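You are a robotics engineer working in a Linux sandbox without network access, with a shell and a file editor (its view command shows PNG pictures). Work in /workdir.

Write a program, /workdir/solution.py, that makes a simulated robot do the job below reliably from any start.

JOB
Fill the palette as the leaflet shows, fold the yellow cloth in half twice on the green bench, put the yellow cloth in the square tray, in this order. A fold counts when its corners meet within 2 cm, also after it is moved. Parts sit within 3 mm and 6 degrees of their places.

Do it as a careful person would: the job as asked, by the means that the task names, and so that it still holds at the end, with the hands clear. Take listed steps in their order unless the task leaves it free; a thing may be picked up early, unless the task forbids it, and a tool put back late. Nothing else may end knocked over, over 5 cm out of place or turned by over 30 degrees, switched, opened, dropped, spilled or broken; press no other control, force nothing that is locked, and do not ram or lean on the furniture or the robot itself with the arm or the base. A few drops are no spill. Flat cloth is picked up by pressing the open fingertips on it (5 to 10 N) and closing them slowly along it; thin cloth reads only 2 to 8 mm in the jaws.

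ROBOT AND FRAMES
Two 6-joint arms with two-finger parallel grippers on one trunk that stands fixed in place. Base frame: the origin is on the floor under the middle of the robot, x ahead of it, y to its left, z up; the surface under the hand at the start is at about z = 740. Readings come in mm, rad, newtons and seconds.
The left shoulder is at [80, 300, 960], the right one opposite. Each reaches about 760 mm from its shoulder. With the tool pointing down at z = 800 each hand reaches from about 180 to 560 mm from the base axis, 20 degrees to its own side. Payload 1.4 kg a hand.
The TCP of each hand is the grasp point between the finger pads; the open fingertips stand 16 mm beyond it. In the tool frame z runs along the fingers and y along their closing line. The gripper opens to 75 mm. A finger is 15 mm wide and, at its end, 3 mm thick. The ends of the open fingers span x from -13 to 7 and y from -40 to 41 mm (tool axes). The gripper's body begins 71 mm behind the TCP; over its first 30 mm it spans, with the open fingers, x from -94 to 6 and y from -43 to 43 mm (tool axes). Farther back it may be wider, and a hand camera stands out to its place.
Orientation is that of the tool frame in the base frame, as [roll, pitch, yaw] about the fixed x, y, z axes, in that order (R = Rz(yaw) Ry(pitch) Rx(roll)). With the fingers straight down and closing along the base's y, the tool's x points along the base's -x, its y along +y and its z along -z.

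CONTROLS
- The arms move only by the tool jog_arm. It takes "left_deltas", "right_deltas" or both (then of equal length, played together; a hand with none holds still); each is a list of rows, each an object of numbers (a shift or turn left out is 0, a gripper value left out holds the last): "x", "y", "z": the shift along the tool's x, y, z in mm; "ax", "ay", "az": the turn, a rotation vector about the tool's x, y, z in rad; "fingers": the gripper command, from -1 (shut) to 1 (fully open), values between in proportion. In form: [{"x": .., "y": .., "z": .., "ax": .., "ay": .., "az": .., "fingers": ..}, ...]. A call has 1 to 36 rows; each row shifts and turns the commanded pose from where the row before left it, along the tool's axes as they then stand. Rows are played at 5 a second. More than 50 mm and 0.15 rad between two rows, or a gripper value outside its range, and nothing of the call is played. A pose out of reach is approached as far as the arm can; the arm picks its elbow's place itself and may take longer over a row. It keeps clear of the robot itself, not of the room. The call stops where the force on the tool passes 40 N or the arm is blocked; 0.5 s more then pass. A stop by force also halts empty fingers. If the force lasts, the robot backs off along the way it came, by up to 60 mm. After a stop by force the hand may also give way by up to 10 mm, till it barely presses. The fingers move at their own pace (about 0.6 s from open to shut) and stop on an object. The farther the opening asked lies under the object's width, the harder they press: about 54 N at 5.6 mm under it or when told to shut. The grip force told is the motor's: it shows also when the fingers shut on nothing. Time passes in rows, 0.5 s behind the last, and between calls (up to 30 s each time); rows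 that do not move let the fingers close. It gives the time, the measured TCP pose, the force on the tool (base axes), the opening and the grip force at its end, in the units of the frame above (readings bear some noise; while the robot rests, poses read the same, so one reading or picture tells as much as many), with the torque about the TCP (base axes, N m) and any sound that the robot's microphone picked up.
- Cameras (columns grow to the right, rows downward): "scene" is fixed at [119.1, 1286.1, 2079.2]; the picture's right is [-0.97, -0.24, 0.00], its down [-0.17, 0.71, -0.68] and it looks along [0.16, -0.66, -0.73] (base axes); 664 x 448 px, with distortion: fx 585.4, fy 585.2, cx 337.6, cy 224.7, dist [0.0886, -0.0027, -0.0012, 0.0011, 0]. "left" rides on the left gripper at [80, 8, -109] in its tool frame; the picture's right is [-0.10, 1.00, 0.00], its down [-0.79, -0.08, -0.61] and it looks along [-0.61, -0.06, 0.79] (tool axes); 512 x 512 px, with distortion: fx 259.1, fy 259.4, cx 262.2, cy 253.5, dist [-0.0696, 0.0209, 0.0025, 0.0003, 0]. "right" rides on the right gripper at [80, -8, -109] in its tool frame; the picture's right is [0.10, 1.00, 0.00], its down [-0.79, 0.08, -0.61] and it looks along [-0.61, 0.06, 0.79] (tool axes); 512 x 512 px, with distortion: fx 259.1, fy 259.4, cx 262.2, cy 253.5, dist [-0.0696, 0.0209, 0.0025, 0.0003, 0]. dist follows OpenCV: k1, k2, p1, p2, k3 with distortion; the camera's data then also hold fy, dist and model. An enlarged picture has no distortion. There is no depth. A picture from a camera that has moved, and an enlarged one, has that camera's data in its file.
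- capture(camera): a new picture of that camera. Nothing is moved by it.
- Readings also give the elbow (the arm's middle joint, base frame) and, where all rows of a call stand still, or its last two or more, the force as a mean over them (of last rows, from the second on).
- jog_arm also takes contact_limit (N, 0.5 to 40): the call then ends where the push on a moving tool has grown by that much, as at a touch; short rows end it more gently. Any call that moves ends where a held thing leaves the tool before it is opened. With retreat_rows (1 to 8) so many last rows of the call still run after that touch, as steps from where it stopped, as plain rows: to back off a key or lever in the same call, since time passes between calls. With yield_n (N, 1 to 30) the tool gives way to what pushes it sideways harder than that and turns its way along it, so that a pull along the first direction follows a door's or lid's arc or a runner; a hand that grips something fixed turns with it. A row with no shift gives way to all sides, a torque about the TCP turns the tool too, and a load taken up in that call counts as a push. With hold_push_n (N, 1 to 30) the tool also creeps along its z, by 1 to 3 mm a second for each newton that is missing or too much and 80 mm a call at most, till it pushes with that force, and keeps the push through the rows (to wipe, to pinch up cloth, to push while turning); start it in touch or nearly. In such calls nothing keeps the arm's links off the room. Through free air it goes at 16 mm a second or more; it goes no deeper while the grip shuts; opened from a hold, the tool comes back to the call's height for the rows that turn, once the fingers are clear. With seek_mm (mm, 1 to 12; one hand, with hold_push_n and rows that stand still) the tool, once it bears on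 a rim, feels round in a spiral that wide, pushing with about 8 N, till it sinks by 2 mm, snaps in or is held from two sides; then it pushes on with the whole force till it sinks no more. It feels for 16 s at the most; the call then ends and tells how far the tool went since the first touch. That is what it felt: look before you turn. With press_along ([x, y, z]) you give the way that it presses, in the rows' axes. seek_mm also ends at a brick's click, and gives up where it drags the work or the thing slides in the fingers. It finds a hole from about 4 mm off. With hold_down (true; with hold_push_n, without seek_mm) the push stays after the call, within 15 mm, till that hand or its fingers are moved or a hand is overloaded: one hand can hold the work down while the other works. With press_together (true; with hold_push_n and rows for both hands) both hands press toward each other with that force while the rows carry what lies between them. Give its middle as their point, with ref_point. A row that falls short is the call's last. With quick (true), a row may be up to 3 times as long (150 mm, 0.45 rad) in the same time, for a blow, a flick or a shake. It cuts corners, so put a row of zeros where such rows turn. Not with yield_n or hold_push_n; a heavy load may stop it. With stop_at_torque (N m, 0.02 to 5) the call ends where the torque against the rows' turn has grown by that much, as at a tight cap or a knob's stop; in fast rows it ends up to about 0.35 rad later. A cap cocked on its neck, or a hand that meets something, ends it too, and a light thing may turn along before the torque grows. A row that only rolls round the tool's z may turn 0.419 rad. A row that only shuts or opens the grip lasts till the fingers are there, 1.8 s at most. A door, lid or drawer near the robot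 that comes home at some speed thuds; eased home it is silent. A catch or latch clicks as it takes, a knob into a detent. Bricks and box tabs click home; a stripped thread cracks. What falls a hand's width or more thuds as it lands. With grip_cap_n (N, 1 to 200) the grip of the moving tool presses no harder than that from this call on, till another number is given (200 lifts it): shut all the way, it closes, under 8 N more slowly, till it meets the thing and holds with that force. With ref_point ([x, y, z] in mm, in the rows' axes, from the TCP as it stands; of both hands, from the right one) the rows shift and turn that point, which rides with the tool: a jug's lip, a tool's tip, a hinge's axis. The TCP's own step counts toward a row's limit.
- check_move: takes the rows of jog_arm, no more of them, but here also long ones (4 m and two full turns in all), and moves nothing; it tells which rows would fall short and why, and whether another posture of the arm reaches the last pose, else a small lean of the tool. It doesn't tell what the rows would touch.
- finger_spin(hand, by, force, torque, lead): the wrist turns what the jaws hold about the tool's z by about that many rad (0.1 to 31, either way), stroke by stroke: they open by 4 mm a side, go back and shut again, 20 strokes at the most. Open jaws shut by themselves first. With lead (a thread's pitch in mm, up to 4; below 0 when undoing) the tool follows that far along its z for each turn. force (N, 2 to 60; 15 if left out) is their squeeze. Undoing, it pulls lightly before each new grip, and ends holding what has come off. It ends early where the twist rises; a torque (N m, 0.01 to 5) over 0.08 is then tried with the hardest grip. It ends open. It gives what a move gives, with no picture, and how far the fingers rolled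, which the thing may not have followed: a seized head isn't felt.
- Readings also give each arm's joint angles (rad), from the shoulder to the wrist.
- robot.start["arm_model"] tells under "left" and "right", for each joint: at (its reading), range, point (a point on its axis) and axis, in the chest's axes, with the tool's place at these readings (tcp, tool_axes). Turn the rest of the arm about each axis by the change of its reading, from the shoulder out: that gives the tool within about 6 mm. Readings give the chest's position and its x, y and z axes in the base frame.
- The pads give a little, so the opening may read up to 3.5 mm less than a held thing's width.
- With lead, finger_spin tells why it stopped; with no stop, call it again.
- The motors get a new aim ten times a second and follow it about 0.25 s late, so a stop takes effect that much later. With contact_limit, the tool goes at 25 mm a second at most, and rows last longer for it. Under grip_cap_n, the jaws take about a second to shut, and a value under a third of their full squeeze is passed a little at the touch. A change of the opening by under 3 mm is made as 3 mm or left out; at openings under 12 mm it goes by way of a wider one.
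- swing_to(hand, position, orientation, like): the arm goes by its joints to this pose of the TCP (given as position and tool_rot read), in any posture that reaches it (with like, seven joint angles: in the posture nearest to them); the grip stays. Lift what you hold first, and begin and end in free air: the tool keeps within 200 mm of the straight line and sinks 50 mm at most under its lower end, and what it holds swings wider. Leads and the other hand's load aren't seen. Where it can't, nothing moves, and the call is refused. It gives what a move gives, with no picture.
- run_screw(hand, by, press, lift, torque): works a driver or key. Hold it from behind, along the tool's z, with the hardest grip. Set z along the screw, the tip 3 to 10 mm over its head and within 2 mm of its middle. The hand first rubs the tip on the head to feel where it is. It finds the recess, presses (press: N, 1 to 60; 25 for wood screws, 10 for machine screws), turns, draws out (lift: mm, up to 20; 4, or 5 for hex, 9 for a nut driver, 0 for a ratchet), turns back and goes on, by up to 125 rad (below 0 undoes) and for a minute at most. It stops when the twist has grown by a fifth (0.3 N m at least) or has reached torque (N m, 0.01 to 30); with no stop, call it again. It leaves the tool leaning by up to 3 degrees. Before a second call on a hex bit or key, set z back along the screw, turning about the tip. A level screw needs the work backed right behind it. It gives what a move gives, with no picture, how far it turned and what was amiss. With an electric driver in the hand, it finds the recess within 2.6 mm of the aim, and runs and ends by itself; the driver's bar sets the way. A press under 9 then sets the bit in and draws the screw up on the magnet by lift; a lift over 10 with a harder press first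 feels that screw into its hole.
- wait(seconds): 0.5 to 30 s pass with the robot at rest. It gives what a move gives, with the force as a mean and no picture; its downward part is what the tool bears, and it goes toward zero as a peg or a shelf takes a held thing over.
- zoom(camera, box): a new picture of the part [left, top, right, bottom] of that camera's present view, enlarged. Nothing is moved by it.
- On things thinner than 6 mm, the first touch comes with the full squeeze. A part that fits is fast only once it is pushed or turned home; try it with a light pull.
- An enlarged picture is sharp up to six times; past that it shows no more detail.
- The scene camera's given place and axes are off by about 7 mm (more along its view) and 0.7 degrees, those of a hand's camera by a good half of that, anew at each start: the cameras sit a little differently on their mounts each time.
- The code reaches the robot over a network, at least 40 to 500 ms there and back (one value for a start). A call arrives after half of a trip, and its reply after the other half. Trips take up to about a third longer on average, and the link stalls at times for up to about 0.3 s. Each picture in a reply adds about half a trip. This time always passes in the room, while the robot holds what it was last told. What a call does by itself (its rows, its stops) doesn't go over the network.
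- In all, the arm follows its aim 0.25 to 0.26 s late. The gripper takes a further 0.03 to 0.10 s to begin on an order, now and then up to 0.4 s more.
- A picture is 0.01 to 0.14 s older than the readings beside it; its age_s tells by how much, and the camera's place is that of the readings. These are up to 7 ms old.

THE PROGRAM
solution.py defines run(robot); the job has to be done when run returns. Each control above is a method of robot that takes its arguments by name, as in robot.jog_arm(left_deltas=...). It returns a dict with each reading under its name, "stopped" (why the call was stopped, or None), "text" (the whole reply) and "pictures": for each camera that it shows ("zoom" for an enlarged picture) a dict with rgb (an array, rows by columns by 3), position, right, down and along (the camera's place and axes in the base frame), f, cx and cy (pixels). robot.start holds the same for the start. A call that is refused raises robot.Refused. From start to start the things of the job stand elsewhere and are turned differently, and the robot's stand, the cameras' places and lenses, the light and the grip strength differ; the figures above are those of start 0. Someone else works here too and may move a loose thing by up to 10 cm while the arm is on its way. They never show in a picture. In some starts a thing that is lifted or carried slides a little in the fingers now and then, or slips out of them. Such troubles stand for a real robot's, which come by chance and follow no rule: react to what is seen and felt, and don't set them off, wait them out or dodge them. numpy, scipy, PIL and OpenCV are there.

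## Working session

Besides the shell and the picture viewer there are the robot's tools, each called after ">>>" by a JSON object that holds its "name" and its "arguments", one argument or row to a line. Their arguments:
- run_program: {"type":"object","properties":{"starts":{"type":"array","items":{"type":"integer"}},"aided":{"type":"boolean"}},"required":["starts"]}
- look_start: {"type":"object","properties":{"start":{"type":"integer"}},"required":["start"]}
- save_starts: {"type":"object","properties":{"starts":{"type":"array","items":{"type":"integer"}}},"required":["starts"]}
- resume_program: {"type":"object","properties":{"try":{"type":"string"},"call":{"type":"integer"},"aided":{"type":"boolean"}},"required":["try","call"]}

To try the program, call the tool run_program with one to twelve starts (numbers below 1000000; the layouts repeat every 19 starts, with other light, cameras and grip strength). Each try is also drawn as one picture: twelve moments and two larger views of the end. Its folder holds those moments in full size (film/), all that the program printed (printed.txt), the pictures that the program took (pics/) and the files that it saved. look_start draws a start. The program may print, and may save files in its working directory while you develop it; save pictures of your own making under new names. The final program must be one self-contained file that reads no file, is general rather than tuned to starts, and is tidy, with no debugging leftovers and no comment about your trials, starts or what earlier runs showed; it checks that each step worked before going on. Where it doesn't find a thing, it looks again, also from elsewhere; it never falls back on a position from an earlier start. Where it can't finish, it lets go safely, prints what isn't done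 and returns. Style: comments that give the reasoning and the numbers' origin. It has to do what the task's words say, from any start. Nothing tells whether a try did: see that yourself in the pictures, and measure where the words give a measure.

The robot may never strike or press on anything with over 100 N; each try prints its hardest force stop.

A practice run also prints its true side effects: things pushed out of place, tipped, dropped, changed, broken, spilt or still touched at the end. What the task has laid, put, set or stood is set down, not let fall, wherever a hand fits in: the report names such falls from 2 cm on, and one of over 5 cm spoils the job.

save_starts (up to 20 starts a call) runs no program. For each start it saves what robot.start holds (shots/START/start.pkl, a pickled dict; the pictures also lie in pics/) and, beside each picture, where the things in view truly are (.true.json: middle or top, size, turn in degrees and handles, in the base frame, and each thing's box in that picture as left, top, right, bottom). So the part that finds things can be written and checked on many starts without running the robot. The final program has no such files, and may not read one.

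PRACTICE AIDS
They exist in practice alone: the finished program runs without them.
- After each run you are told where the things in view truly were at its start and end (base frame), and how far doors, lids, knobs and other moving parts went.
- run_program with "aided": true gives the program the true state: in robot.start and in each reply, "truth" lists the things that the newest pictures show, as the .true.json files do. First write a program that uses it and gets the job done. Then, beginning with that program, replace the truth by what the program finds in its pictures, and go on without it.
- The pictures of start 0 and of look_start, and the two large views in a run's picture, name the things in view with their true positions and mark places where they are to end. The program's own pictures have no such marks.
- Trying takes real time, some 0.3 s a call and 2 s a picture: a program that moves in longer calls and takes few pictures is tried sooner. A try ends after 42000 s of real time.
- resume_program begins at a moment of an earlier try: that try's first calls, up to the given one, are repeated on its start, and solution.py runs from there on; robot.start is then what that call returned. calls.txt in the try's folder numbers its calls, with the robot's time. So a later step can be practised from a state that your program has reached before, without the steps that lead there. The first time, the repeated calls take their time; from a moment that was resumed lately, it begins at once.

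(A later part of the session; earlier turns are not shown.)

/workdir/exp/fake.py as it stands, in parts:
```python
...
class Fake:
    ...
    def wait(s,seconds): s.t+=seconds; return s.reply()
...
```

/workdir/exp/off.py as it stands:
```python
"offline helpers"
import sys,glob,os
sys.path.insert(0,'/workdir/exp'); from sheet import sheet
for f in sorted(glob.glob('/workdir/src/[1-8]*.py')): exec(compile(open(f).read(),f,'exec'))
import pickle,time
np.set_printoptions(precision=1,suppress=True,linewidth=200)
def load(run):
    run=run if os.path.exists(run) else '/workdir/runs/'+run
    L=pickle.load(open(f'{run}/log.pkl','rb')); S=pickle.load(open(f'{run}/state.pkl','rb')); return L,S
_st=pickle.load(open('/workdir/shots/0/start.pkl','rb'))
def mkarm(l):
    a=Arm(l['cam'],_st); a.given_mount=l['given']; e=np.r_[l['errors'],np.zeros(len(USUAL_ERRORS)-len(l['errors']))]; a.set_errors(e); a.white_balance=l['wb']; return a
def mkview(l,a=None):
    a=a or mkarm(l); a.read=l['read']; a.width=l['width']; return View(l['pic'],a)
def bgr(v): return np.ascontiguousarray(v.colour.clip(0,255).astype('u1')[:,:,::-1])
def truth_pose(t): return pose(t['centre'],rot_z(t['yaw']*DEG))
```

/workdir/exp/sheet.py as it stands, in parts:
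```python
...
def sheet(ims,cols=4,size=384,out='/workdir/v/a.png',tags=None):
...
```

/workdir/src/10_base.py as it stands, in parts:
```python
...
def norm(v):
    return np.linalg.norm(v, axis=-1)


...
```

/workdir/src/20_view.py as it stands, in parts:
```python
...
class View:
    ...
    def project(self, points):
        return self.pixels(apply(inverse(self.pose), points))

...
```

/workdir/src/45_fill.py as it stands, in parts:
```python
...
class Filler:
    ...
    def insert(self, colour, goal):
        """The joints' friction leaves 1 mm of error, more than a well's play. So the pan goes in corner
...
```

View /workdir/v/b.png

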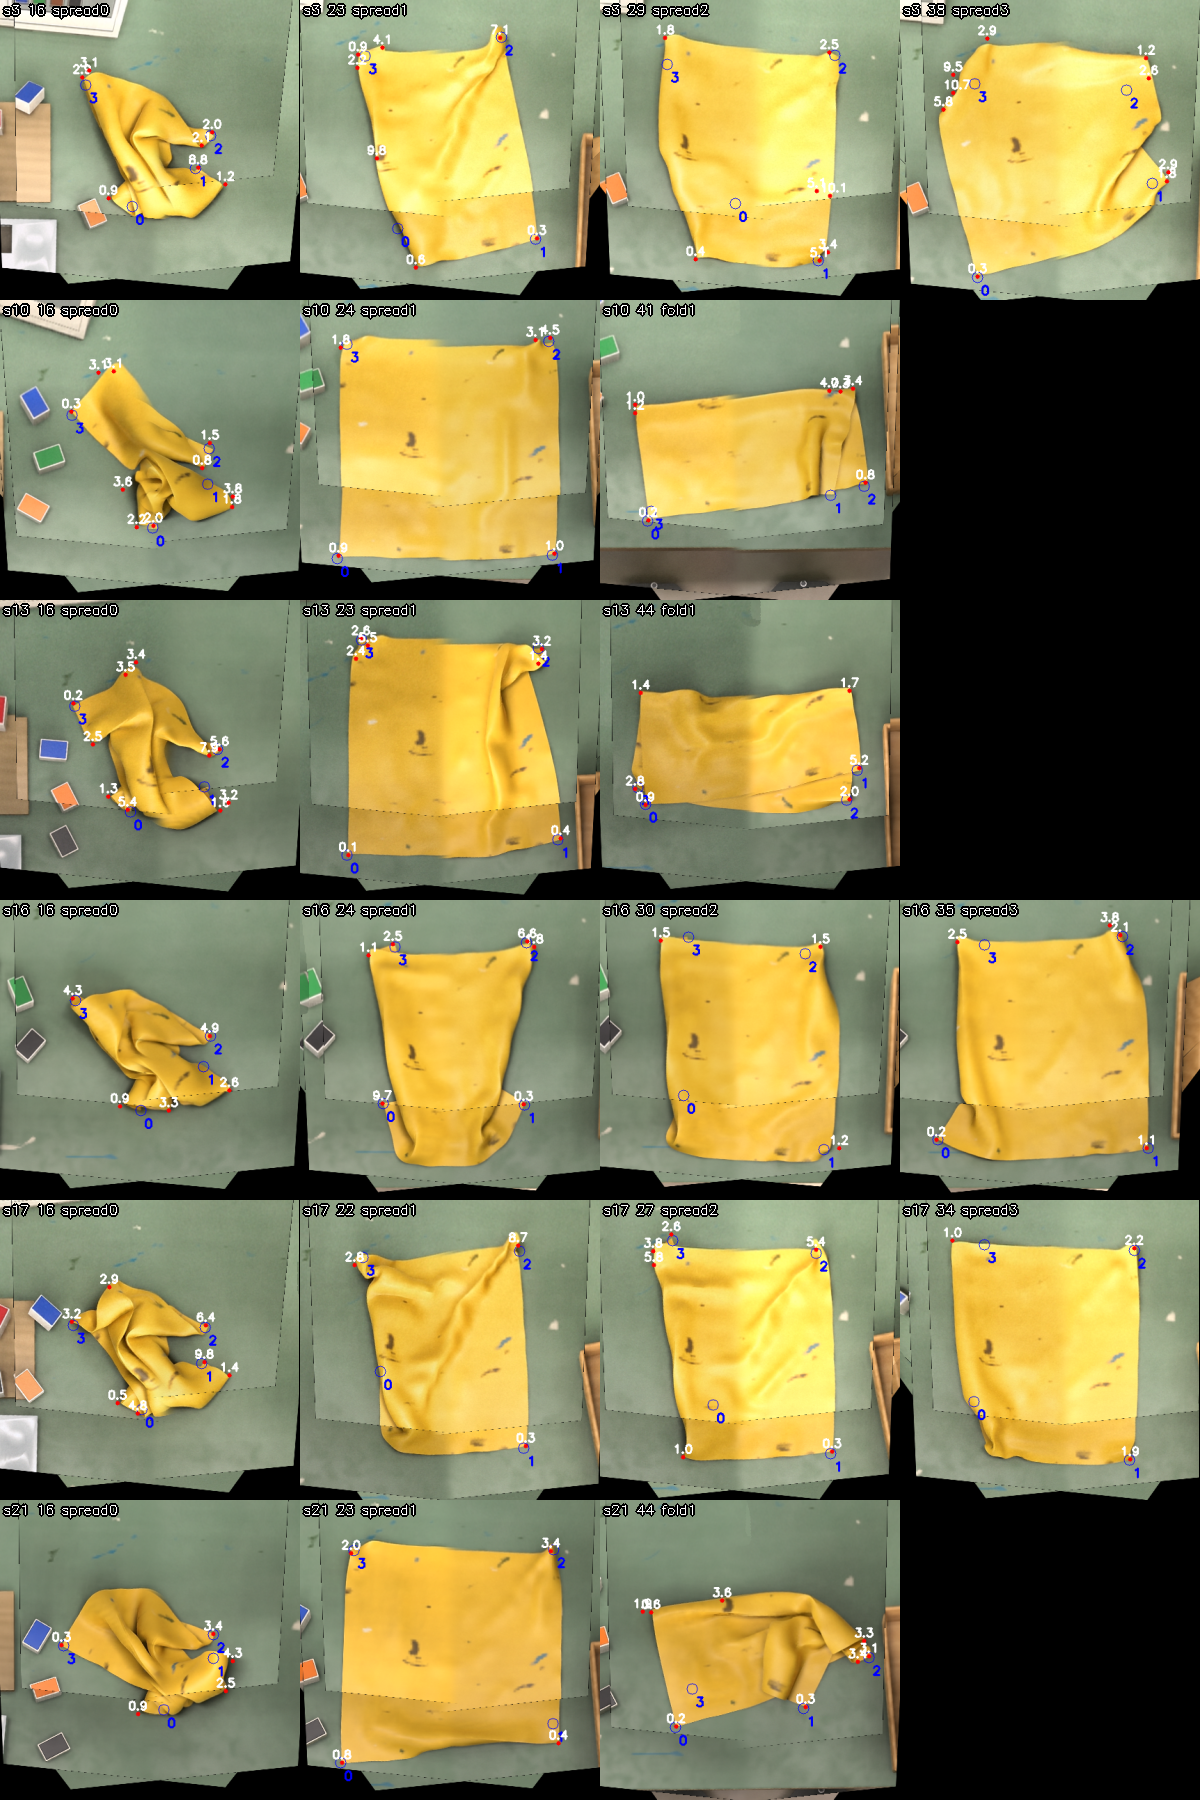

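View /workdir/v/a.png

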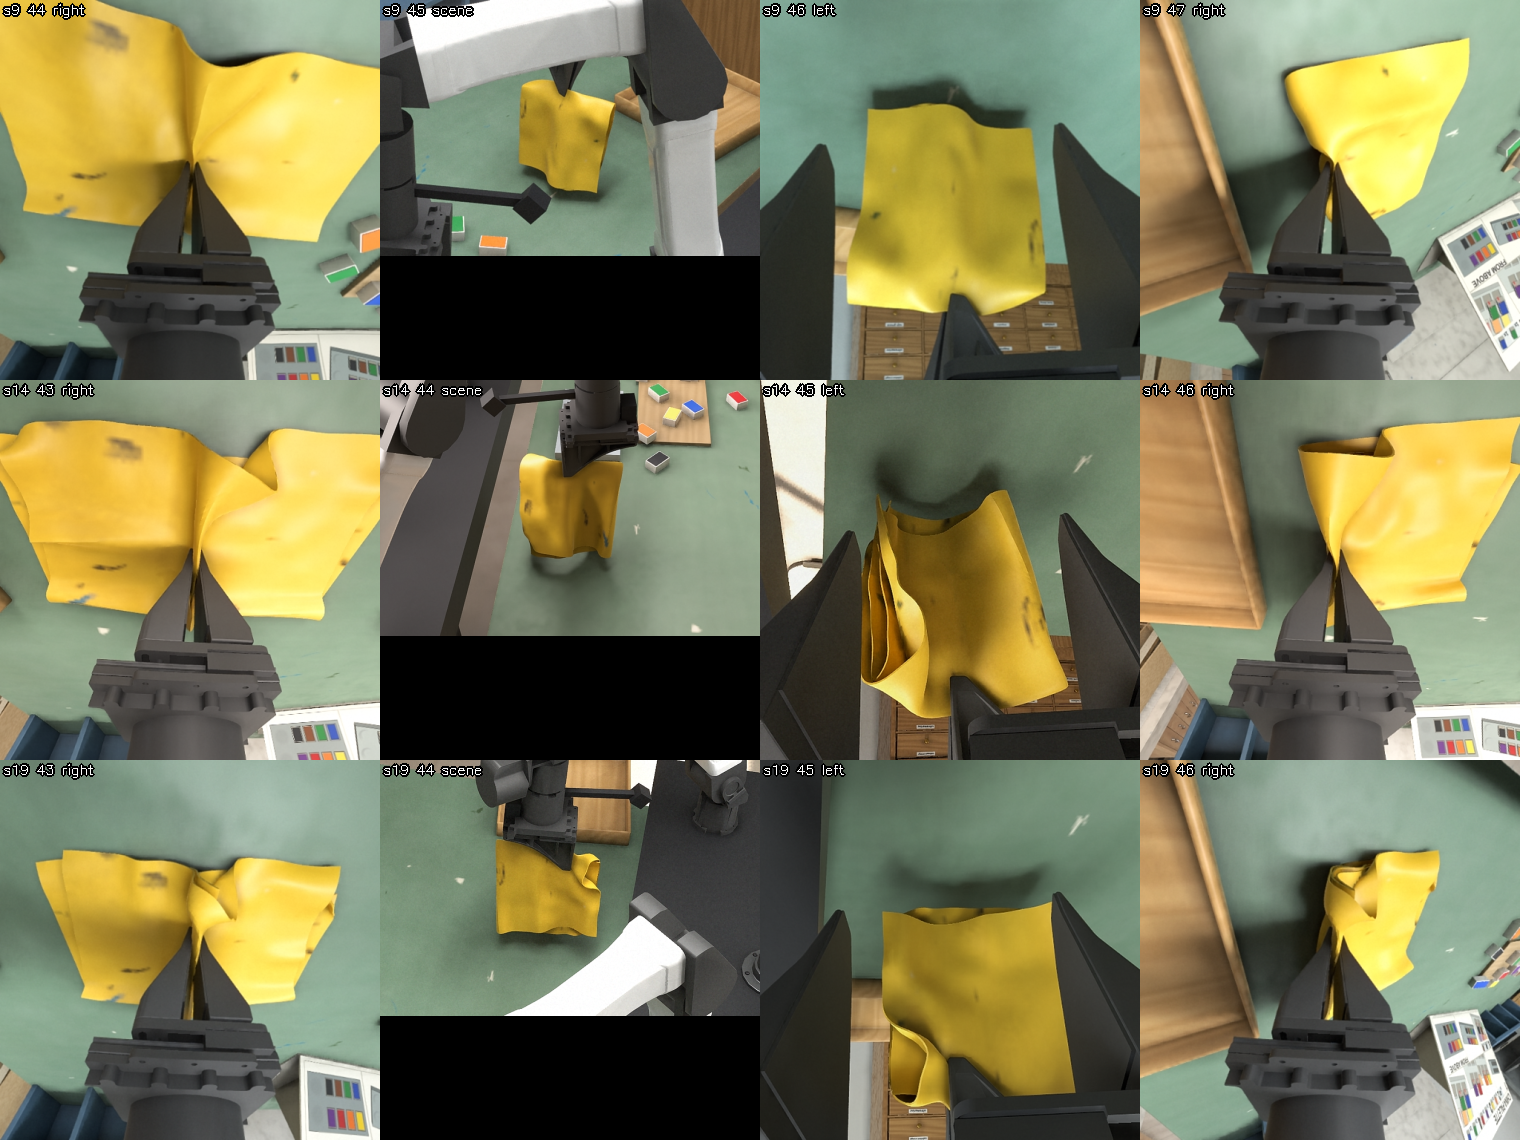

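```bash
cd /workdir; cat > exp/corners.py <<'EOF'
exec(open('/workdir/exp/off.py').read())
# corners.py RUN round "corner ids": crops around true corners in a see_cloth
import re
ims=[];tags=[]
for r in sorted(glob.glob(f'/workdir/runs/{int(sys.argv[1]):03d}_*'),key=lambda r:int(r.split('start')[-1].split('_')[0])):
    s=r.split('start')[-1]; L,S=load(r)
    ns=list(map(int,re.findall(r' log (\d+) t',open(r+'/notes.txt').read())))
    if len(ns)<=int(sys.argv[2]): continue
    n=ns[int(sys.argv[2])]; vs=[mkview(l) for l in L[n-4:n]]; oc=np.array(L[n-1]['truth']['yellow cloth']['own_corners'])
    for k in eval(sys.argv[3]):
        v=min(vs,key=lambda v:norm(v.project(oc[k])-256)); u=v.project(oc[k]); im=cv2.getRectSubPix(bgr(v),(110,110),tuple(map(float,u))); im=cv2.resize(im,(240,240),interpolation=cv2.INTER_CUBIC); cv2.circle(im,(120,120),3,(255,0,0),-1)
        ims.append(im); tags.append(f's{s} c{k} z{oc[k][2]-741:.0f}')
sheet(ims,6,240,tags=tags)
EOF
python3 exp/corners.py 23 1 "(3,2)"; for s in 0 2 3 7 9 10 13 14 16 17 19 21; do echo "== $s"; awk '/^SEEN/{n++} n==1' runs/023_start$s/notes.txt | grep -e pinch -e half -e laid -e tips | cut -c1-150;  grep ^SEEN runs/023_start$s/notes.txt | sed -n 2p | cut -c1-150; done
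```

```text
== 0
  pinch l -6.0 42.0 7.0 w 1.8 1.8 [[-1, 1, 15]]
  pinch r -6.0 42.0 7.0 w 0.0 0.0 [[7, -14, 14]]
  pinch r -6.0 42.0 7.0 w 11.2 0.0 [[-4, -20, 36]]
  pinch r -6.0 42.0 7.0 w 2.4 2.4 [[-1, -1, 1]]
  half 127 way 1 [np.float64(-1.0), np.float64(-1.0)]
  laid [[277, 19, 741], [380, -253, 741], [566, -235, 785], [564, 11, 767]] d [192 247 288 291 323 387] 0.74 786.0
   tips [array([561.5,  11.7, 765.3]), array([ 562.8, -235.2,  768.3])]
SEEN [[277, 19, 741], [380, -253, 741], [607, -246, 741], [581, 20, 741]] d [227 267 291 304 339 423] 0.79 766.0
== 2
  pinch l -6.0 42.0 7.0 w 2.1 2.1 [[6, 0, 18]]
  pinch r -6.0 42.0 7.0 w 1.5 1.5 [[3, 0, 8]]
  half 135 way 1 [np.float64(-1.0), np.float64(-1.0)]
  laid [[277, 176, 741], [268, -138, 741], [555, -136, 771], [558, 137, 763]] d [273 285 289 314 400 419] 0.93 777.0
   tips [array([561.5, 134.3, 766. ]), array([ 560.6, -131. ,  762.3])]
SEEN [[277, 176, 741], [268, -138, 741], [577, -150, 743], [584, 146, 741]] d [296 308 309 314 425 443] 0.98 755.0
== 3
  pinch r -6.0 42.0 7.0 w 2.7 2.3 [[5, 2, 1]]
  pinch l -6.0 42.0 7.0 w 3.0 3.0 [[-4, -14, 19]]
  half 104 way 1 [np.float64(-1.0), np.float64(-1.0)]
  laid [[324, 59, 741], [309, -139, 741], [552, -105, 780], [563, 104, 756]] d [199 211 244 248 284 352] 0.58 780.0
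   tips [array([560.9, 101. , 763. ]), array([560.4, -99.7, 767.5])]
SEEN [[324, 59, 741], [309, -139, 741], [599, -90, 766], [572, 106, 741]] d [199 199 252 295 314 359] 0.62 774.0
== 7
  pinch r -6.0 42.0 7.0 w 1.5 1.5 [[-4, -2, 7]]
  pinch l -6.0 42.0 7.0 w 2.5 2.5 [[12, 2, 16]]
  half 149 way 1 [np.float64(-1.0), np.float64(-1.0)]
  laid [[264, 107, 741], [292, -204, 741], [562, -187, 778], [540, 106, 748]] d [273 276 295 312 397 420] 0.89 778.0
   tips [array([568.5,  95.4, 767.7]), array([ 561.1, -189.7,  765.2])]
SEEN [[264, 107, 741], [293, -204, 741], [604, -181, 746], [558, 116, 741]] d [294 301 312 312 415 446] 0.96 753.0
== 9
  pinch r -6.0 42.0 7.0 w 1.2 0.6 [[-4, -17, 21]]
  pinch r -6.0 42.0 7.0 w 2.2 2.2 [[-2, 0, 18]]
  pinch l -6.0 42.0 7.0 w 2.8 1.9 [[14, -2, 15]]
  half 116 way 1 [np.float64(-1.0), np.float64(-1.0)]
  laid [[264, 148, 741], [258, -163, 741], [546, -116, 747], [552, 118, 761]] d [234 290 292 311 386 407] 0.95 774.0
   tips [array([559.1, 112.6, 763.9]), array([ 559.5, -110.8,  764. ])]
SEEN [[265, 148, 741], [259, -163, 741], [559, -144, 741], [572, 125, 741]] d [269 301 308 311 414 425] 0.97 757.0
== 10
  pinch l -6.0 42.0 7.0 w 2.0 2.0 [[12, 3, 15]]
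  pinch r -6.0 42.0 7.0 w 0.0 0.0 [[27, 11, -6]]
  pinch r -6.0 42.0 7.0 w 1.6 1.6 [[-5, -17, 17]]
  half 133 way 1 [np.float64(-1.0), np.float64(-1.0)]
  laid [[272, 107, 741], [279, -202, 741], [574, -180, 761], [553, 86, 769]] d [267 283 296 309 399 417] 0.91 784.0
   tips [array([561.6,  81.2, 771.5]), array([ 557.9, -177.4,  763.4])]
SEEN [[273, 107, 741], [278, -202, 741], [585, -197, 741], [581, 93, 741]] d [290 307 308 309 423 436] 0.97 755.0
== 13
  pinch l -6.0 42.0 7.0 w 2.2 2.2 [[-1, -7, 21]]
  pinch r -6.0 42.0 7.0 w 3.7 3.5 [[5, -1, 6]]
  half 124 way 1 [np.float64(-1.0), np.float64(-1.0)]
  laid [[287, 138, 741], [309, -165, 741], [552, -124, 778], [569, 124, 754]] d [249 250 283 304 374 389] 0.82 783.0
   tips [array([563. , 118.6, 764.6]), array([ 558.9, -119.2,  766.2])]
SEEN [[287, 138, 741], [309, -165, 741], [584, -137, 745], [596, 117, 741]] d [254 276 304 310 402 405] 0.86 774.0
== 14
  pinch l -6.0 42.0 7.0 w 2.7 2.7 [[7, 3, 15]]
  pinch r -6.0 42.0 7.0 w 1.9 1.9 [[1, -5, 16]]
  half 131 way 1 [np.float64(-1.0), np.float64(-1.0)]
  laid [[276, 145, 745], [298, -148, 741], [546, -137, 788], [556, 130, 758]] d [253 269 281 294 380 393] 0.93 788.0
   tips [array([560.5, 130.2, 758.7]), array([ 561.7, -125.4,  767.5])]
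SEEN [[276, 145, 745], [298, -148, 741], [590, -166, 746], [580, 138, 741]] d [293 294 304 304 402 442] 0.97 752.0
== 16
  pinch l -6.0 42.0 7.0 w 2.0 2.0 [[-14, -1, 17]]
  pinch r -6.0 42.0 7.0 w 0.0 0.0 [[7, -26, 18]]
  pinch r -6.0 42.0 7.0 w 0.0 0.0 [[3, -2, 17]]
  pinch r -6.0 42.0 7.0 w 2.8 2.8 [[-6, 0, 15]]
  half 102 way 1 [np.float64(-1.0), np.float64(-1.0)]
  laid [[361, 76, 741], [359, -127, 741], [562, -123, 765], [571, 60, 771]] d [183 203 204 213 284 284] 0.55 776.0
   tips [array([561.9,  72. , 765.5]), array([ 562. , -128.8,  764.1])]
SEEN [[361, 76, 741], [359, -127, 741], [592, -130, 741], [586, 59, 743]] d [189 203 226 233 293 310] 0.59 771.0
== 17
  pinch l -6.0 42.0 7.0 w 3.0 3.0 [[13, -13, 7]]
  pinch r -6.0 42.0 7.0 w 2.4 2.4 [[8, -1, 12]]
  half 103 way 1 [np.float64(-1.0), np.float64(-1.0)]
  laid [[423, 98, 741], [313, -108, 741], [555, -103, 768], [562, 120, 769]] d [143 223 234 242 244 339] 0.57 785.0
   tips [array([559.9, 100.6, 764.9]), array([560.5, -97.9, 766.5])]
SEEN [[424, 98, 741], [314, -108, 741], [597, -102, 762], [588, 123, 750]] d [166 225 234 265 284 358] 0.62 776.0
== 19
  pinch r -6.0 42.0 7.0 w 1.7 1.7 [[-1, -12, 18]]
  pinch l -6.0 42.0 7.0 w 2.2 2.2 [[-1, 2, 6]]
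  half 133 way 1 [np.float64(-1.0), np.float64(-1.0)]
  laid [[286, 38, 742], [288, -270, 741], [574, -268, 784], [562, 15, 777]] d [279 283 289 308 397 422] 0.93 785.0
   tips [array([563.2,  17.6, 766.1]), array([ 564.8, -236.7,  768. ])]
SEEN [[285, 38, 742], [288, -270, 741], [597, -276, 741], [591, 24, 746]] d [300 306 308 309 422 443] 0.98 752.0
== 21
  pinch l -6.0 42.0 7.0 w 2.6 2.6 [[6, -1, 18]]
  pinch r -6.0 42.0 7.0 w 3.9 1.3 [[4, -1, 10]]
  half 135 way 1 [np.float64(-1.0), np.float64(-1.0)]
  laid [[272, 163, 741], [328, -142, 741], [556, -137, 772], [558, 136, 761]] d [230 273 288 310 361 414] 0.86 776.0
   tips [array([560.1, 131.5, 764.1]), array([ 560.9, -130.6,  764.5])]
SEEN [[272, 163, 741], [328, -142, 741], [578, -143, 747], [577, 144, 741]] d [250 287 306 310 379 433] 0.91 763.0
```

View /workdir/v/a.png

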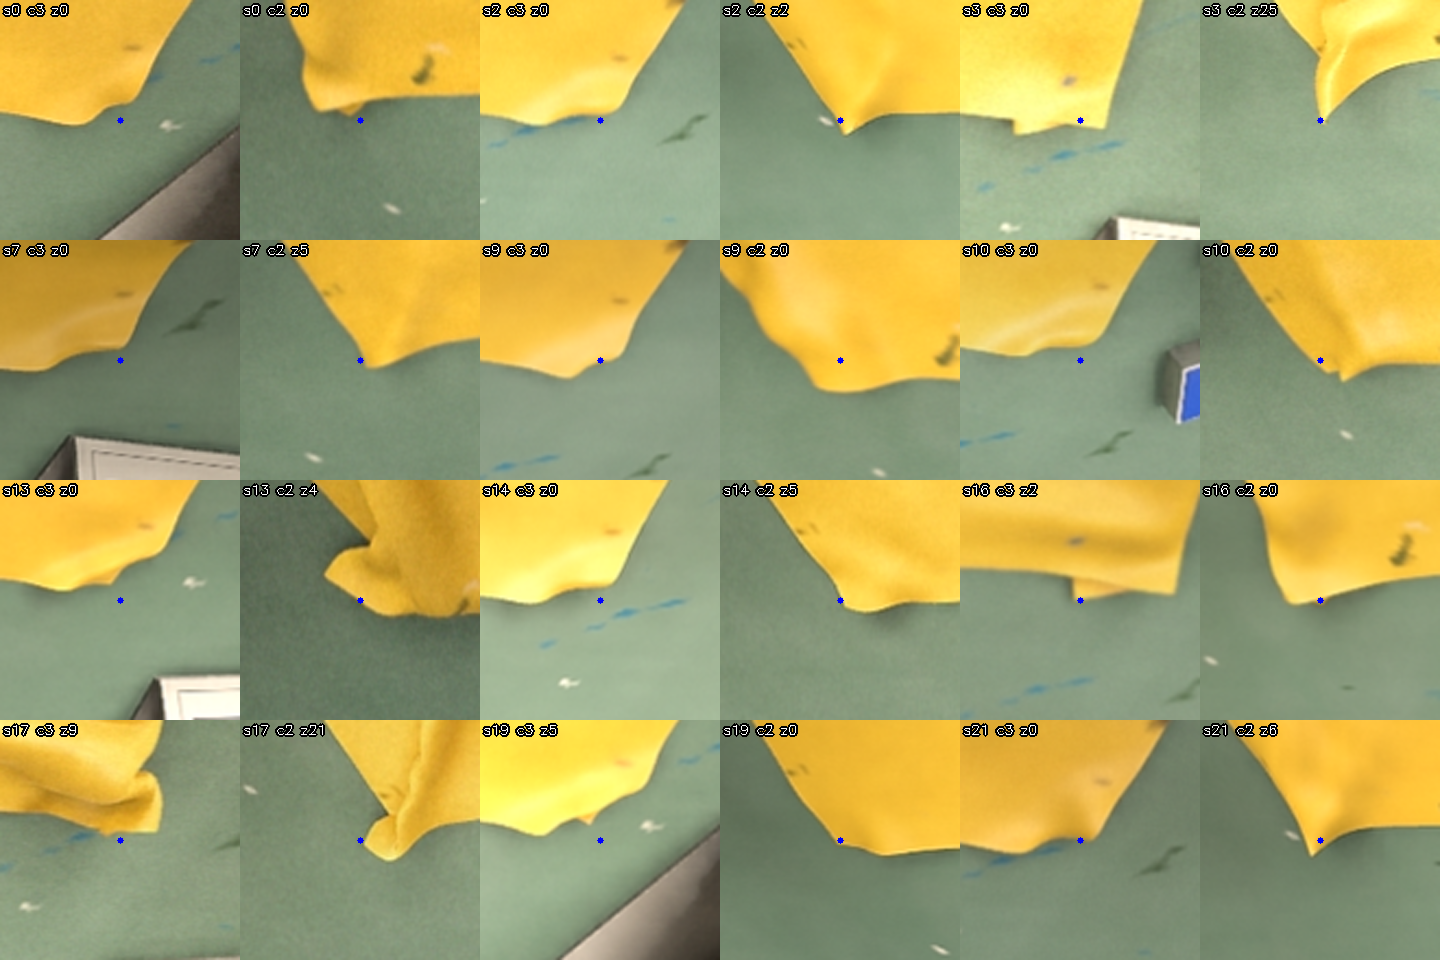

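```bash
cd /workdir; python3 - <<'EOF'
import sys,pickle,re
sys.path.insert(0,'/workdir/exp'); from sheet import sheet
ims=[];tags=[]
for s in (0,2,3,7,9,10,13,14,16,17,19,21):
    L=pickle.load(open(f'/workdir/runs/023_start{s}/log.pkl','rb'))
    k=[i for i,l in enumerate(L) if l['cam']=='scene'][0]
    ims.append(L[k]['pic']['rgb'][:,:,::-1]); tags.append(f's{s} {k}')
    print(s,[l for l in open(f'/workdir/runs/023_start{s}/notes.txt') if 'hang' in l][0][:140])
sheet(ims,4,360,tags=tags)
EOF
```

```text
0   hang [[307, 5, 759], [365, -268, 796], [325, -246, 1067], [330, 12, 1050]] d [259 275 282 292 380 398] 0.1 1070.0

2   hang [[294, 143, 762], [322, -135, 752], [326, -141, 1055], [331, 137, 1045]] d [278 280 285 303 400 409] 0.08 1070.0

3   hang [[367, 88, 768], [349, -136, 793], [330, -114, 1066], [355, 86, 1074]] d [202 226 275 306 358 362] 0.1 1075.0

7   hang [[310, 110, 758], [353, -181, 772], [323, -194, 1065], [332, 107, 1045]] d [288 294 295 302 397 432] 0.09 1069.0

9   hang [[299, 115, 748], [356, -161, 756], [344, -112, 1037], [328, 120, 1047]] d [233 282 285 300 370 405] 0.08 1060.0

10   hang [[298, 92, 773], [326, -182, 779], [336, -181, 1066], [328, 87, 1054]] d [268 275 283 287 385 402] 0.11 1070.0

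13   hang [[297, 131, 782], [328, -147, 788], [327, -135, 1060], [342, 116, 1041]] d [252 263 272 280 365 386] 0.11 1074.0

14   hang [[300, 132, 756], [332, -118, 754], [316, -160, 1054], [329, 133, 1043]] d [252 288 293 303 383 418] 0.08 1068.0

16   hang [[384, 89, 761], [388, -136, 780], [332, -125, 1059], [331, 59, 1064]] d [184 226 285 309 349 371] 0.1 1072.0

17   hang [[348, 149, 788], [336, -115, 784], [327, -108, 1051], [342, 121, 1049]] d [229 263 264 267 355 368] 0.11 1073.0

19   hang [[307, 22, 764], [330, -229, 756], [343, -276, 1056], [328, 21, 1064]] d [252 297 301 304 397 419] 0.09 1075.0

21   hang [[290, 138, 757], [356, -135, 755], [327, -139, 1056], [331, 136, 1044]] d [275 281 290 302 397 409] 0.09 1067.0
```

View /workdir/v/a.png

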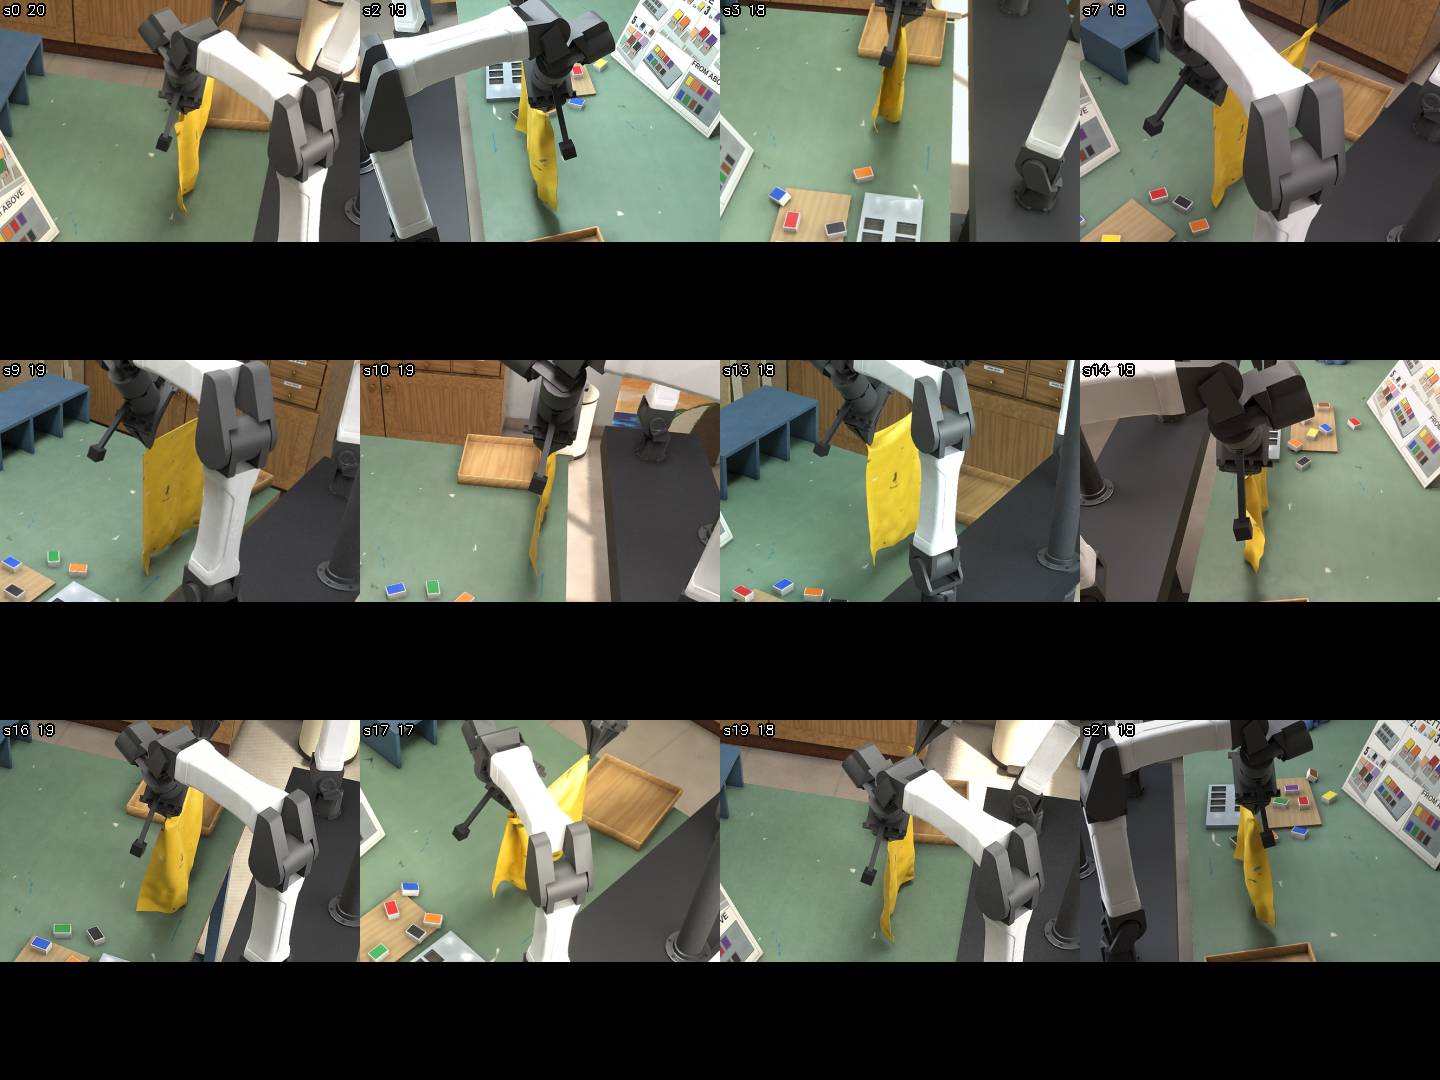

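```bash
cd /workdir; sed -n '/def lay_folded/,$p' exp/old_70_fold_022.txt | head -120; for s in 13 21 14; do echo == $s; grep -v -e '^     \[' -e stretch runs/022_start$s/notes.txt | cut -c1-170 | tail -32; done
```

```text
    def lay_folded(self, half, depths):
        """Lays the lower half of the hanging cloth away from the robot, and the upper half back onto it."""
        rig, near = self.rig, self.place[0] - SIDE / 2
        self.carry((near - 25, half + 1, HIGH), (near - 10, half + 1, HIGH - 25), (near + 115, half + 1, HIGH - 150),
                   (near + 195, half + 1, BENCH + 100, 1.5), (near + 155, half, BENCH + 108, 1.8), (near + 105, half, BENCH + 85, 2.1),
                   (near + 65, half - 1, BENCH + 45, 2.3), step=22)
        report('  back')
        targets = {}
        for arm in rig.arms:
            guess = np.array([near, self.place[1] + arm.side * SIDE / 2, BENCH])
            seen = sight_corner(rig, arm, guess, unit([1, -arm.side, 0]), 55)
            true = min(own(), key=lambda p: norm(p - guess) + 5 * abs(p[2] - BENCH))
            note('  target', arm.name, None if seen is None else seen - guess, 'true', true - guess, 'log', len(LOG) - 1)
            targets[arm] = seen if seen is not None and norm(seen - true) < 12 else at_height(true, BENCH)
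        along = heading(targets[rig.left] - targets[rig.right]) - np.pi / 2
        goals = {arm: on_tips(targets[arm] + level(along - arm.side * np.pi / 4) * (depths[arm] - 3) + UP * DROP, hand_down(along - arm.side * 2.3, 0.15)) for arm in rig.arms}
        rig.move_both({arm: [T] for arm, T in goals.items()}, step=12)
        rig.settle(goals, 2, 2)
        report('  over'); note('   tips', [tips_of(arm.pose) for arm in goals], list(depths.values())); [rig.look(arm, targets[arm], 130) for arm in goals]
        self.let_go(rig.arms)
        report('  released'); note('   log', len(LOG)); [rig.look(arm, targets[arm], 130) for arm in goals]

    def nudge(self, arm, point, by, force):
        """Presses the shut fingertips on the top layer and slides it."""
        rig = self.rig
        T = leaning(arm, point, yaw_of(arm.pose))
        rig.move(arm, shifted(T, UP * 30), shifted(T, UP * 12), step=20, opening=0)
        rig.settle({arm: shifted(T, UP * 12)}, 1.5, 2)
        rig.play({arm: [T]}, step=6)
        down = [float(v) for v in T[:3, :3].T @ -UP]
        rig.send({arm: [{"fingers": -1.0}] * 6}, hold_push_n=force, press_along=down)
        start = tips_of(arm.pose)
        for _ in range(3):
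            left = at_height(by - tips_of(arm.pose) + start, 0)
            if norm(left) > 2:
                count = int(norm(left) / 3) + 1
                rig.send({arm: [dict(zip("xyz", map(float, T[:3, :3].T @ left / count)))] * count}, hold_push_n=force, press_along=down)
        moved = tips_of(arm.pose) - start
        arm.aim = arm.read
        rig.move(arm, shifted(arm.pose, UP * 50), step=20)
        return moved

    # ---- folding

    def fold_over(self, corner, target, along, slant, twist, rise):
        """Carries the left corners over onto the right ones."""
        rig, arm = self.rig, self.rig.left
        way = unit(target.point - corner.point)
        side = np.cross(UP, way)
        across = way * np.cos(slant) + side * np.sin(slant)
        turn = twist * wrap(heading(way) - heading(across))
        options = [(cost, T) for cost, T in self.stances_at(arm, corner.point + across * MIDDLE + side * along, heading(across))
                   if abs(wrap(yaw_of(T) + turn - heading(target.point - arm.base))) < 1.85 and abs(yaw_of(T)) < 1.3]
        if not options:
            raise Disturbed("the hand can't get at the cloth's corners")
        T = min(options, key=lambda each: each[0])[1]
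        depth = self.take({arm: T}, {arm: corner}, 2)[arm] - 3
        offset = -way * depth * np.cos(slant) + side * (along + depth * np.sin(slant))
        start, end = at_height(tips_of(arm.pose), BENCH + 12), target.point + offset + UP * 12
        rig.move(arm, *[leaning(arm, start + (end - start) * (1 - np.cos(np.pi * u)) / 2 + UP * rise * norm(end - start) * np.sin(np.pi * u), yaw_of(T) + turn * u / 0.8)
                        for u in np.linspace(0.2, 0.8, 7)], step=22)
        seen = sight_corner(rig, arm, target.point, target.inward, 40)
        true = min(own() - target.point, key=lambda d: norm(d) + 5 * abs(d[2]))
        note('  target', None if seen is None else seen - target.point, 'true', true, 'log', len(LOG) - 1); scene_at(rig, target.point + [70, 70, 0], 400)
        goal = leaning(arm, end + (at_height(true, 0) if seen is None else seen - target.point) + UP * 2, yaw_of(T) + turn)
        rig.move(arm, goal, step=12)
        rig.settle({arm: goal}, 2, 2)
        report('  over'); note('   tips', tips_of(arm.pose), depth); rig.look(arm, tips_of(arm.pose), 130)
        # The finger behind the corner stays; the other gives way, and the corner unrolls after it.
        out = goal[:3, 1] * np.sign(goal[:3, 1] @ way)
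        for opening in (16, 34):
            rig.move(arm, shifted(goal, out * opening / 2), opening=opening)
        report('  opened'); rig.look(arm, tips_of(arm.pose), 130)
        rig.move(arm, shifted(goal, out * 45), above(arm, BENCH + 60, shifted(goal, out * 45)), above(arm, BENCH + 60, goal), step=12)
        report('  released'); rig.look(arm, target.point, 130)

    def put_in_tray(self, corner, depth):
        """Takes all four corners in one pinch, so that they stay together, and lays the cloth along the tray's diagonal."""
        rig, arm = self.rig, self.rig.right
        options = list(self.stances_at(arm, corner.point + corner.inward * MIDDLE, heading(corner.inward)))
        ways = []
        for cost, T in options:
            for out in (unit(each - self.tray[:3, 3]) for each in tray_corners(self.tray)):
                turn = wrap(heading(out) - heading(-corner.inward))
                end = on_tips(self.tray[:3, 3] + out * (SIDE / np.sqrt(8) - depth) + UP * 20, hand_down(yaw_of(T) + turn))
                if self.bench.allows(arm, end, BENCH, 0.1):
                    ways.append((cost + 0.4 * abs(turn), T, out, end))
        if not ways:
            raise Disturbed("the hand can't bring the cloth to the tray")
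        _, T, out, end = min(ways, key=lambda way: way[0])
        rig.move(rig.left, above(rig.left), parked(rig.left))
        self.take({arm: T}, {arm: corner}, 4)
        length = SIDE / np.sqrt(2) - depth
        start, tips = tips_of(arm.pose), tips_of(end)
        path = [leaning(arm, start + corner.inward * 50 + UP * 110, yaw_of(T)), leaning(arm, at_height(start + corner.inward * 90, TRAY_TOP + length + 25), yaw_of(T))]
        path += [leaning(arm, tips - out * back + UP * up, yaw_of(end)) for back, up in
                 ((length - 25, length + 35), (length - 25, length - 15), (length - 100, length - 85), (20, 25), (0, 0))]
        rig.move(arm, *path[:3], step=25)
        report('  hang'); scene_at(rig, tips_of(arm.pose) - UP * 100, 450)
        rig.move(arm, *path[3:], step=15)
        report('  laid'); rig.look(arm, tips_of(arm.pose), 200)
        self.let_go([arm])
== 13
  sight left [453.2 254.7 740. ] [ -9.4 -24.5   0. ] true [ -8.2 -23.7   5. ]
  pinch l -6.0 42.0 9.0 w 2.0 2.0 [[3, 0, 20]]
  hang [[307, 121, 765], [306, -180, 792], [288, -131, 1048], [310, 145, 1048]] d [261 277 284 302 379 414] 0.09 1071.0
  half 141.8501865972741 expected 121.392
  back [[249, 125, 741], [271, -166, 746], [332, -142, 777], [337, 145, 780]] d [ 73  98 282 287 292 320] 0.5 800.0
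  target left [-24.8 -41.4   0. ] true [-21.  -38.6   1. ] log 29
  target right [ -2.5 -22.4   0. ] true [  1.  -24.6   6. ] log 30
  over [[245, 125, 741], [270, -167, 744], [301, -143, 753], [269, 102, 751]] d [ 35  40 247 269 274 293] 0.48 771.0
   tips [array([269.6, 100. , 758.3]), array([ 300.7, -125.6,  758.9])] [52, 36]
  released [[245, 125, 741], [271, -167, 743], [287, -151, 758], [257, 108, 743]] d [ 21  27 261 275 280 293] 0.48 771.0
   log 33
  call 146 jog_arm None [('left hand out of reach, approached as far as the arm can', "row 2 (row 2: the arm would meet the robot's body; short by 2.0 mm and 0.0 rad)")]
  call 147 jog_arm None [('left hand out of reach, approached as far as the arm can', "row 1 (row 1: the arm would meet the robot's body; short by 3.0 mm and 0.0 rad)")]
NUDGE left 5.0 err [-12.  17.] hand [-0.7  1.5] top [-4.  5.  0.] bottom [-2.  6.  0.] log 35
  call 155 jog_arm None [('left hand out of reach, approached as far as the arm can', "row 7 (row 7: the arm would meet the robot's body; short by 1.0 mm and 0.0 rad)")]
  call 156 jog_arm None [('left hand out of reach, approached as far as the arm can', "row 1 (row 1: the arm would meet the robot's body; short by 3.0 mm and 0.0 rad)")]
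  call 157 jog_arm None [('left hand out of reach, approached as far as the arm can', "row 1 (row 1: the arm would meet the robot's body; short by 3.0 mm and 0.0 rad)")]
NUDGE left 2.0 err [-10.  18.] hand [-0.6  2.6] top [-2.  4.  0.] bottom [-1.  4.  0.] log 36
NUDGE right 2.0 err [-19. -18.] hand [-17.7 -17.6] top [-45. -13.  16.] bottom [-13.  -5.  21.] log 37
NUDGE right 2.0 err [ 13. -10.] hand [13.9 -8.5] top [10.  5.  1.] bottom [13.  1.  5.] log 38
SEEN [[236, 116, 741], [270, -173, 770], [254, -159, 773], [244, 99, 743]] d [ 19  21 260 275 277 292] 0.47 773.0
  area 0.49 True [299.5 160.3 299.5 160.3] call 188 log 43 t 230.8
FOLD1 [[236, 116, 741], [270, -173, 770], [254, -159, 773], [244, 99, 743]] d [ 19  21 260 275 277 292] 0.47 773.0
  sight left [234.6 114.1 740. ] [0.9 1.5 0. ] true [1.4 1.9 1. ]
  pinch l 8.0 40.0 5.0 w 2.6 2.4 [[7, -2, 15], [4, -43, 28]]
  sight left [235.5 115.6 740. ] [-16.3   9.    0. ] true [-11.5  -2.6   3. ]
  pinch l 8.0 40.0 5.0 w 3.1 2.9 [[5, -2, 16], [4, -43, 29]]
  sight left [219.3 124.6 740. ] [-15.9   6.1   0. ] true [-11.3  -0.6   3. ]
  call 217 jog_arm None [('left hand out of reach, approached as far as the arm can', "row 6 (row 6: the arm would meet the robot's body; short by 0.0 mm and 0.0 rad)")]
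  pinch l 8.0 40.0 9.0 w 40.0 2.4 [[5, -23, 25], [8, -47, 28]]
  sight left [219.3 124.6 740. ] [-24.1  10.5   0. ] true [-8.3  2.4  3. ]
  pinch l 8.0 40.0 5.0 w 2.6 2.6 [[5, -20, 29], [15, -60, 31]]
== 21
room [422.5  14.5 740. ] 14 80 tray [ 328. -216.  745.]
room [422.5   0.  740. ] 14 -7 tray [ 331. -303.  745.]
SEEN [[369, 46, 741], [443, -25, 741], [477, -25, 741], [461, 190, 741]] d [ 34 103 129 171 216 216] 0.28 801.0
  area 0.29 True [251.7 148.3 251.7 148.3] call 47 log 16 t 43.3
PAIR False [array([462.4, 192.5]), array([363.1,  83.7])] [-117, 59]
  sight left [462.4 192.5 740. ] [-2.  -3.5  0. ] true [-1.4 -2.5  1. ]
  pinch l -6.0 42.0 5.0 w 2.1 2.1 [[13, 1, 16]]
  sight right [363.1  83.7 740. ] None true [  5.9 -37.7   1. ]
  pinch r 8.0 32.0 5.0 w 1.6 1.6 [[22, 2, 7]]
  hang [[271, -81, 1051], [270, -117, 746], [318, 150, 762], [310, 113, 1046]] d [198 272 287 307 373 380] 0.08 1063.0
  half 108.09859958567554 expected 125.634
SEEN [[514, -72, 754], [251, -150, 741], [280, 161, 742], [582, 115, 755]] d [199 275 306 312 330 424] 0.93 772.0
  area 0.99 True [315. 320. 315. 320.] call 84 log 22 t 107.5
PAIR True [array([280.6, 159.8]), array([ 254.8, -150.8])] [-143, 128]
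  sight left [280.6 159.8 740. ] [-3.  -2.8  0. ] true [-0.6  1.2  2. ]
  pinch l 8.0 44.0 5.0 w 1.6 1.6 [[14, -14, 27]]
  sight right [ 254.8 -150.8  740. ] [-13.7  23.5   0. ] true [-13.8  25.8   1. ]
  pinch r -6.0 42.0 9.0 w 1.6 1.6 [[-28, -10, 20]]
  hang [[309, -152, 783], [300, -119, 1073], [299, 139, 1035], [318, 147, 780]] d [256 261 292 299 385 396] 0.09 1093.0
  half 145.42739543447425 expected 121.392
  back [[268, -153, 744], [306, -129, 787], [332, 156, 772], [257, 153, 741]] d [ 62  81 287 290 306 317] 0.52 802.0
  target left [-15.   -2.3   0. ] true [-13.    0.5   1. ] log 25
  target right [-3.9 -1.5  0. ] true [-2.  -0.5  4. ] log 26
  over [[267, -153, 744], [260, -116, 757], [287, 138, 748], [257, 153, 741]] d [ 34  40 256 269 292 306] 0.48 773.0
   tips [array([291.5, 116.5, 757.7]), array([ 288.1, -130.8,  757.4])] [52, 36]
  released [[268, -155, 741], [256, -134, 741], [269, 134, 743], [257, 153, 741]] d [ 23  24 268 287 289 308] 0.5 759.0
   log 29
NUDGE left 2.0 err [-12.  19.] hand [-12.8  21. ] top [-23.  29.   6.] bottom [-14.  21.   0.] log 31
NUDGE left 5.0 err [-3. 11.] hand [2.2 7.5] top [ 2. 25.  0.] bottom [1. 7. 0.] log 32
  call 146 jog_arm None [('right hand out of reach, approached as far as the arm can', "row 4 (row 4: the arm would meet the robot's body; short by 5.0 mm and 0.017 rad)"
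== 14
room [422.5  30.  740. ] 60 93 tray [ 352. -210.  745.]
room [422.5   9.4 740. ] 60 9 tray [ 352. -294.  745.]
SEEN [[409, 143, 741], [489, 73, 741], [540, 74, 741], [497, 280, 742]] d [ 51 106 148 163 207 210] 0.28 794.0
  area 0.29 True [253.  153.3 253.  153.3] call 44 log 16 t 44.3
PAIR False [array([587.7, 168.9]), array([488.6,  18.6])] [-92, 34]
  sight right [488.6  18.6 740. ] None true [ 0.4 54.4  1. ]
  pinch r 8.0 44.0 5.0 w 2.7 2.7 [[-31, 4, 33]]
  sight left [587.7 168.9 740. ] None true [-48.7 -94.9   1. ]
  pinch l 8.0 32.0 9.0 w 2.3 2.3 [[-78, 6, 74]]
  hang [[290, -59, 782], [333, -78, 1049], [359, 100, 981], [259, 101, 902]] d [127 192 202 243 264 271] 0.19 1074.0
  half 113.63576995842932 expected 119.97800000000001
SEEN [[281, -61, 743], [548, -85, 741], [536, 96, 760], [425, 216, 742]] d [164 182 268 300 312 325] 0.73 775.0
  area 0.81 True [310.1 301.  310.1 301. ] call 81 log 22 t 109.4
PAIR True [array([424.7, 216.8]), array([281.8, -64.8])] [17, 108]
  sight left [424.7 216.8 740. ] [3.  1.1 0. ] true [ 0.3 -0.8  2. ]
  pinch l -6.0 42.0 5.0 w 2.3 2.3 [[3, 0, 18]]
  sight right [281.8 -64.8 740. ] [-5.9 15.8  0. ] true [-3.8 13.8  3. ]
  pinch r -6.0 42.0 5.0 w 1.9 1.9 [[-5, 2, 4]]
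  hang [[305, -124, 1071], [289, -117, 765], [319, 177, 810], [309, 139, 1052]] d [245 264 299 306 385 399] 0.15 1073.0
  half 132.80621655586182 expected 127.048
  back [[332, -113, 804], [238, -120, 741], [327, 172, 748], [339, 131, 783]] d [ 55 113 245 274 290 305] 0.43 804.0
  target left [51.8  7.3  0. ] true [57.  10.1  8. ] log 25
  target right [-33.3  18.5   0. ] true [-32.   23.1   1. ] log 26
  over [[267, -99, 773], [238, -120, 741], [331, 174, 741], [336, 137, 754]] d [ 40  48 247 275 282 308] 0.37 781.0
   tips [array([338.2, 137.4, 757.3]), array([ 267.9, -104. ,  758.9])] [36, 36]
  released [[242, -110, 757], [230, -131, 741], [327, 163, 742], [312, 120, 767]] d [ 29  52 241 265 286 310] 0.38 779.0
   log 29
NUDGE left 2.0 err [15. 43.] hand [17.6 42.4] top [ 6. 34.  0.] bottom [23. 40.  0.] log 31
  call 137 jog_arm None [('left hand out of reach, approached as far as the arm can', 'row 17 (row 17: joint 6 at its end (1 is at the shoulder); short by 0.0 mm and 0.0 
  call 138 jog_arm None [('left hand out of reach, approached as far as the arm can', 'row 1 (row 1: joint 6 at its end (1 is at the shoulder); short by 1.0 mm and 0.0 ra
  call 139 jog_arm None [('left hand out of reach, approached as far as the arm can', 'row 1 (row 1: joint 6 at its end (1 is at the shoulder); short by 1.0 mm and 0.0 ra
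```

```bash
cd /workdir; cp solution.py exp/last_solution.txt; cat > solution.py <<'EOF'
import time,os
def run(robot):
    t=time.time()
    for _ in range(2): robot.wait(seconds=4)
    print(round(t%10000),round(time.time()%10000),os.cpu_count())
EOF
```

```text
(no output)
```

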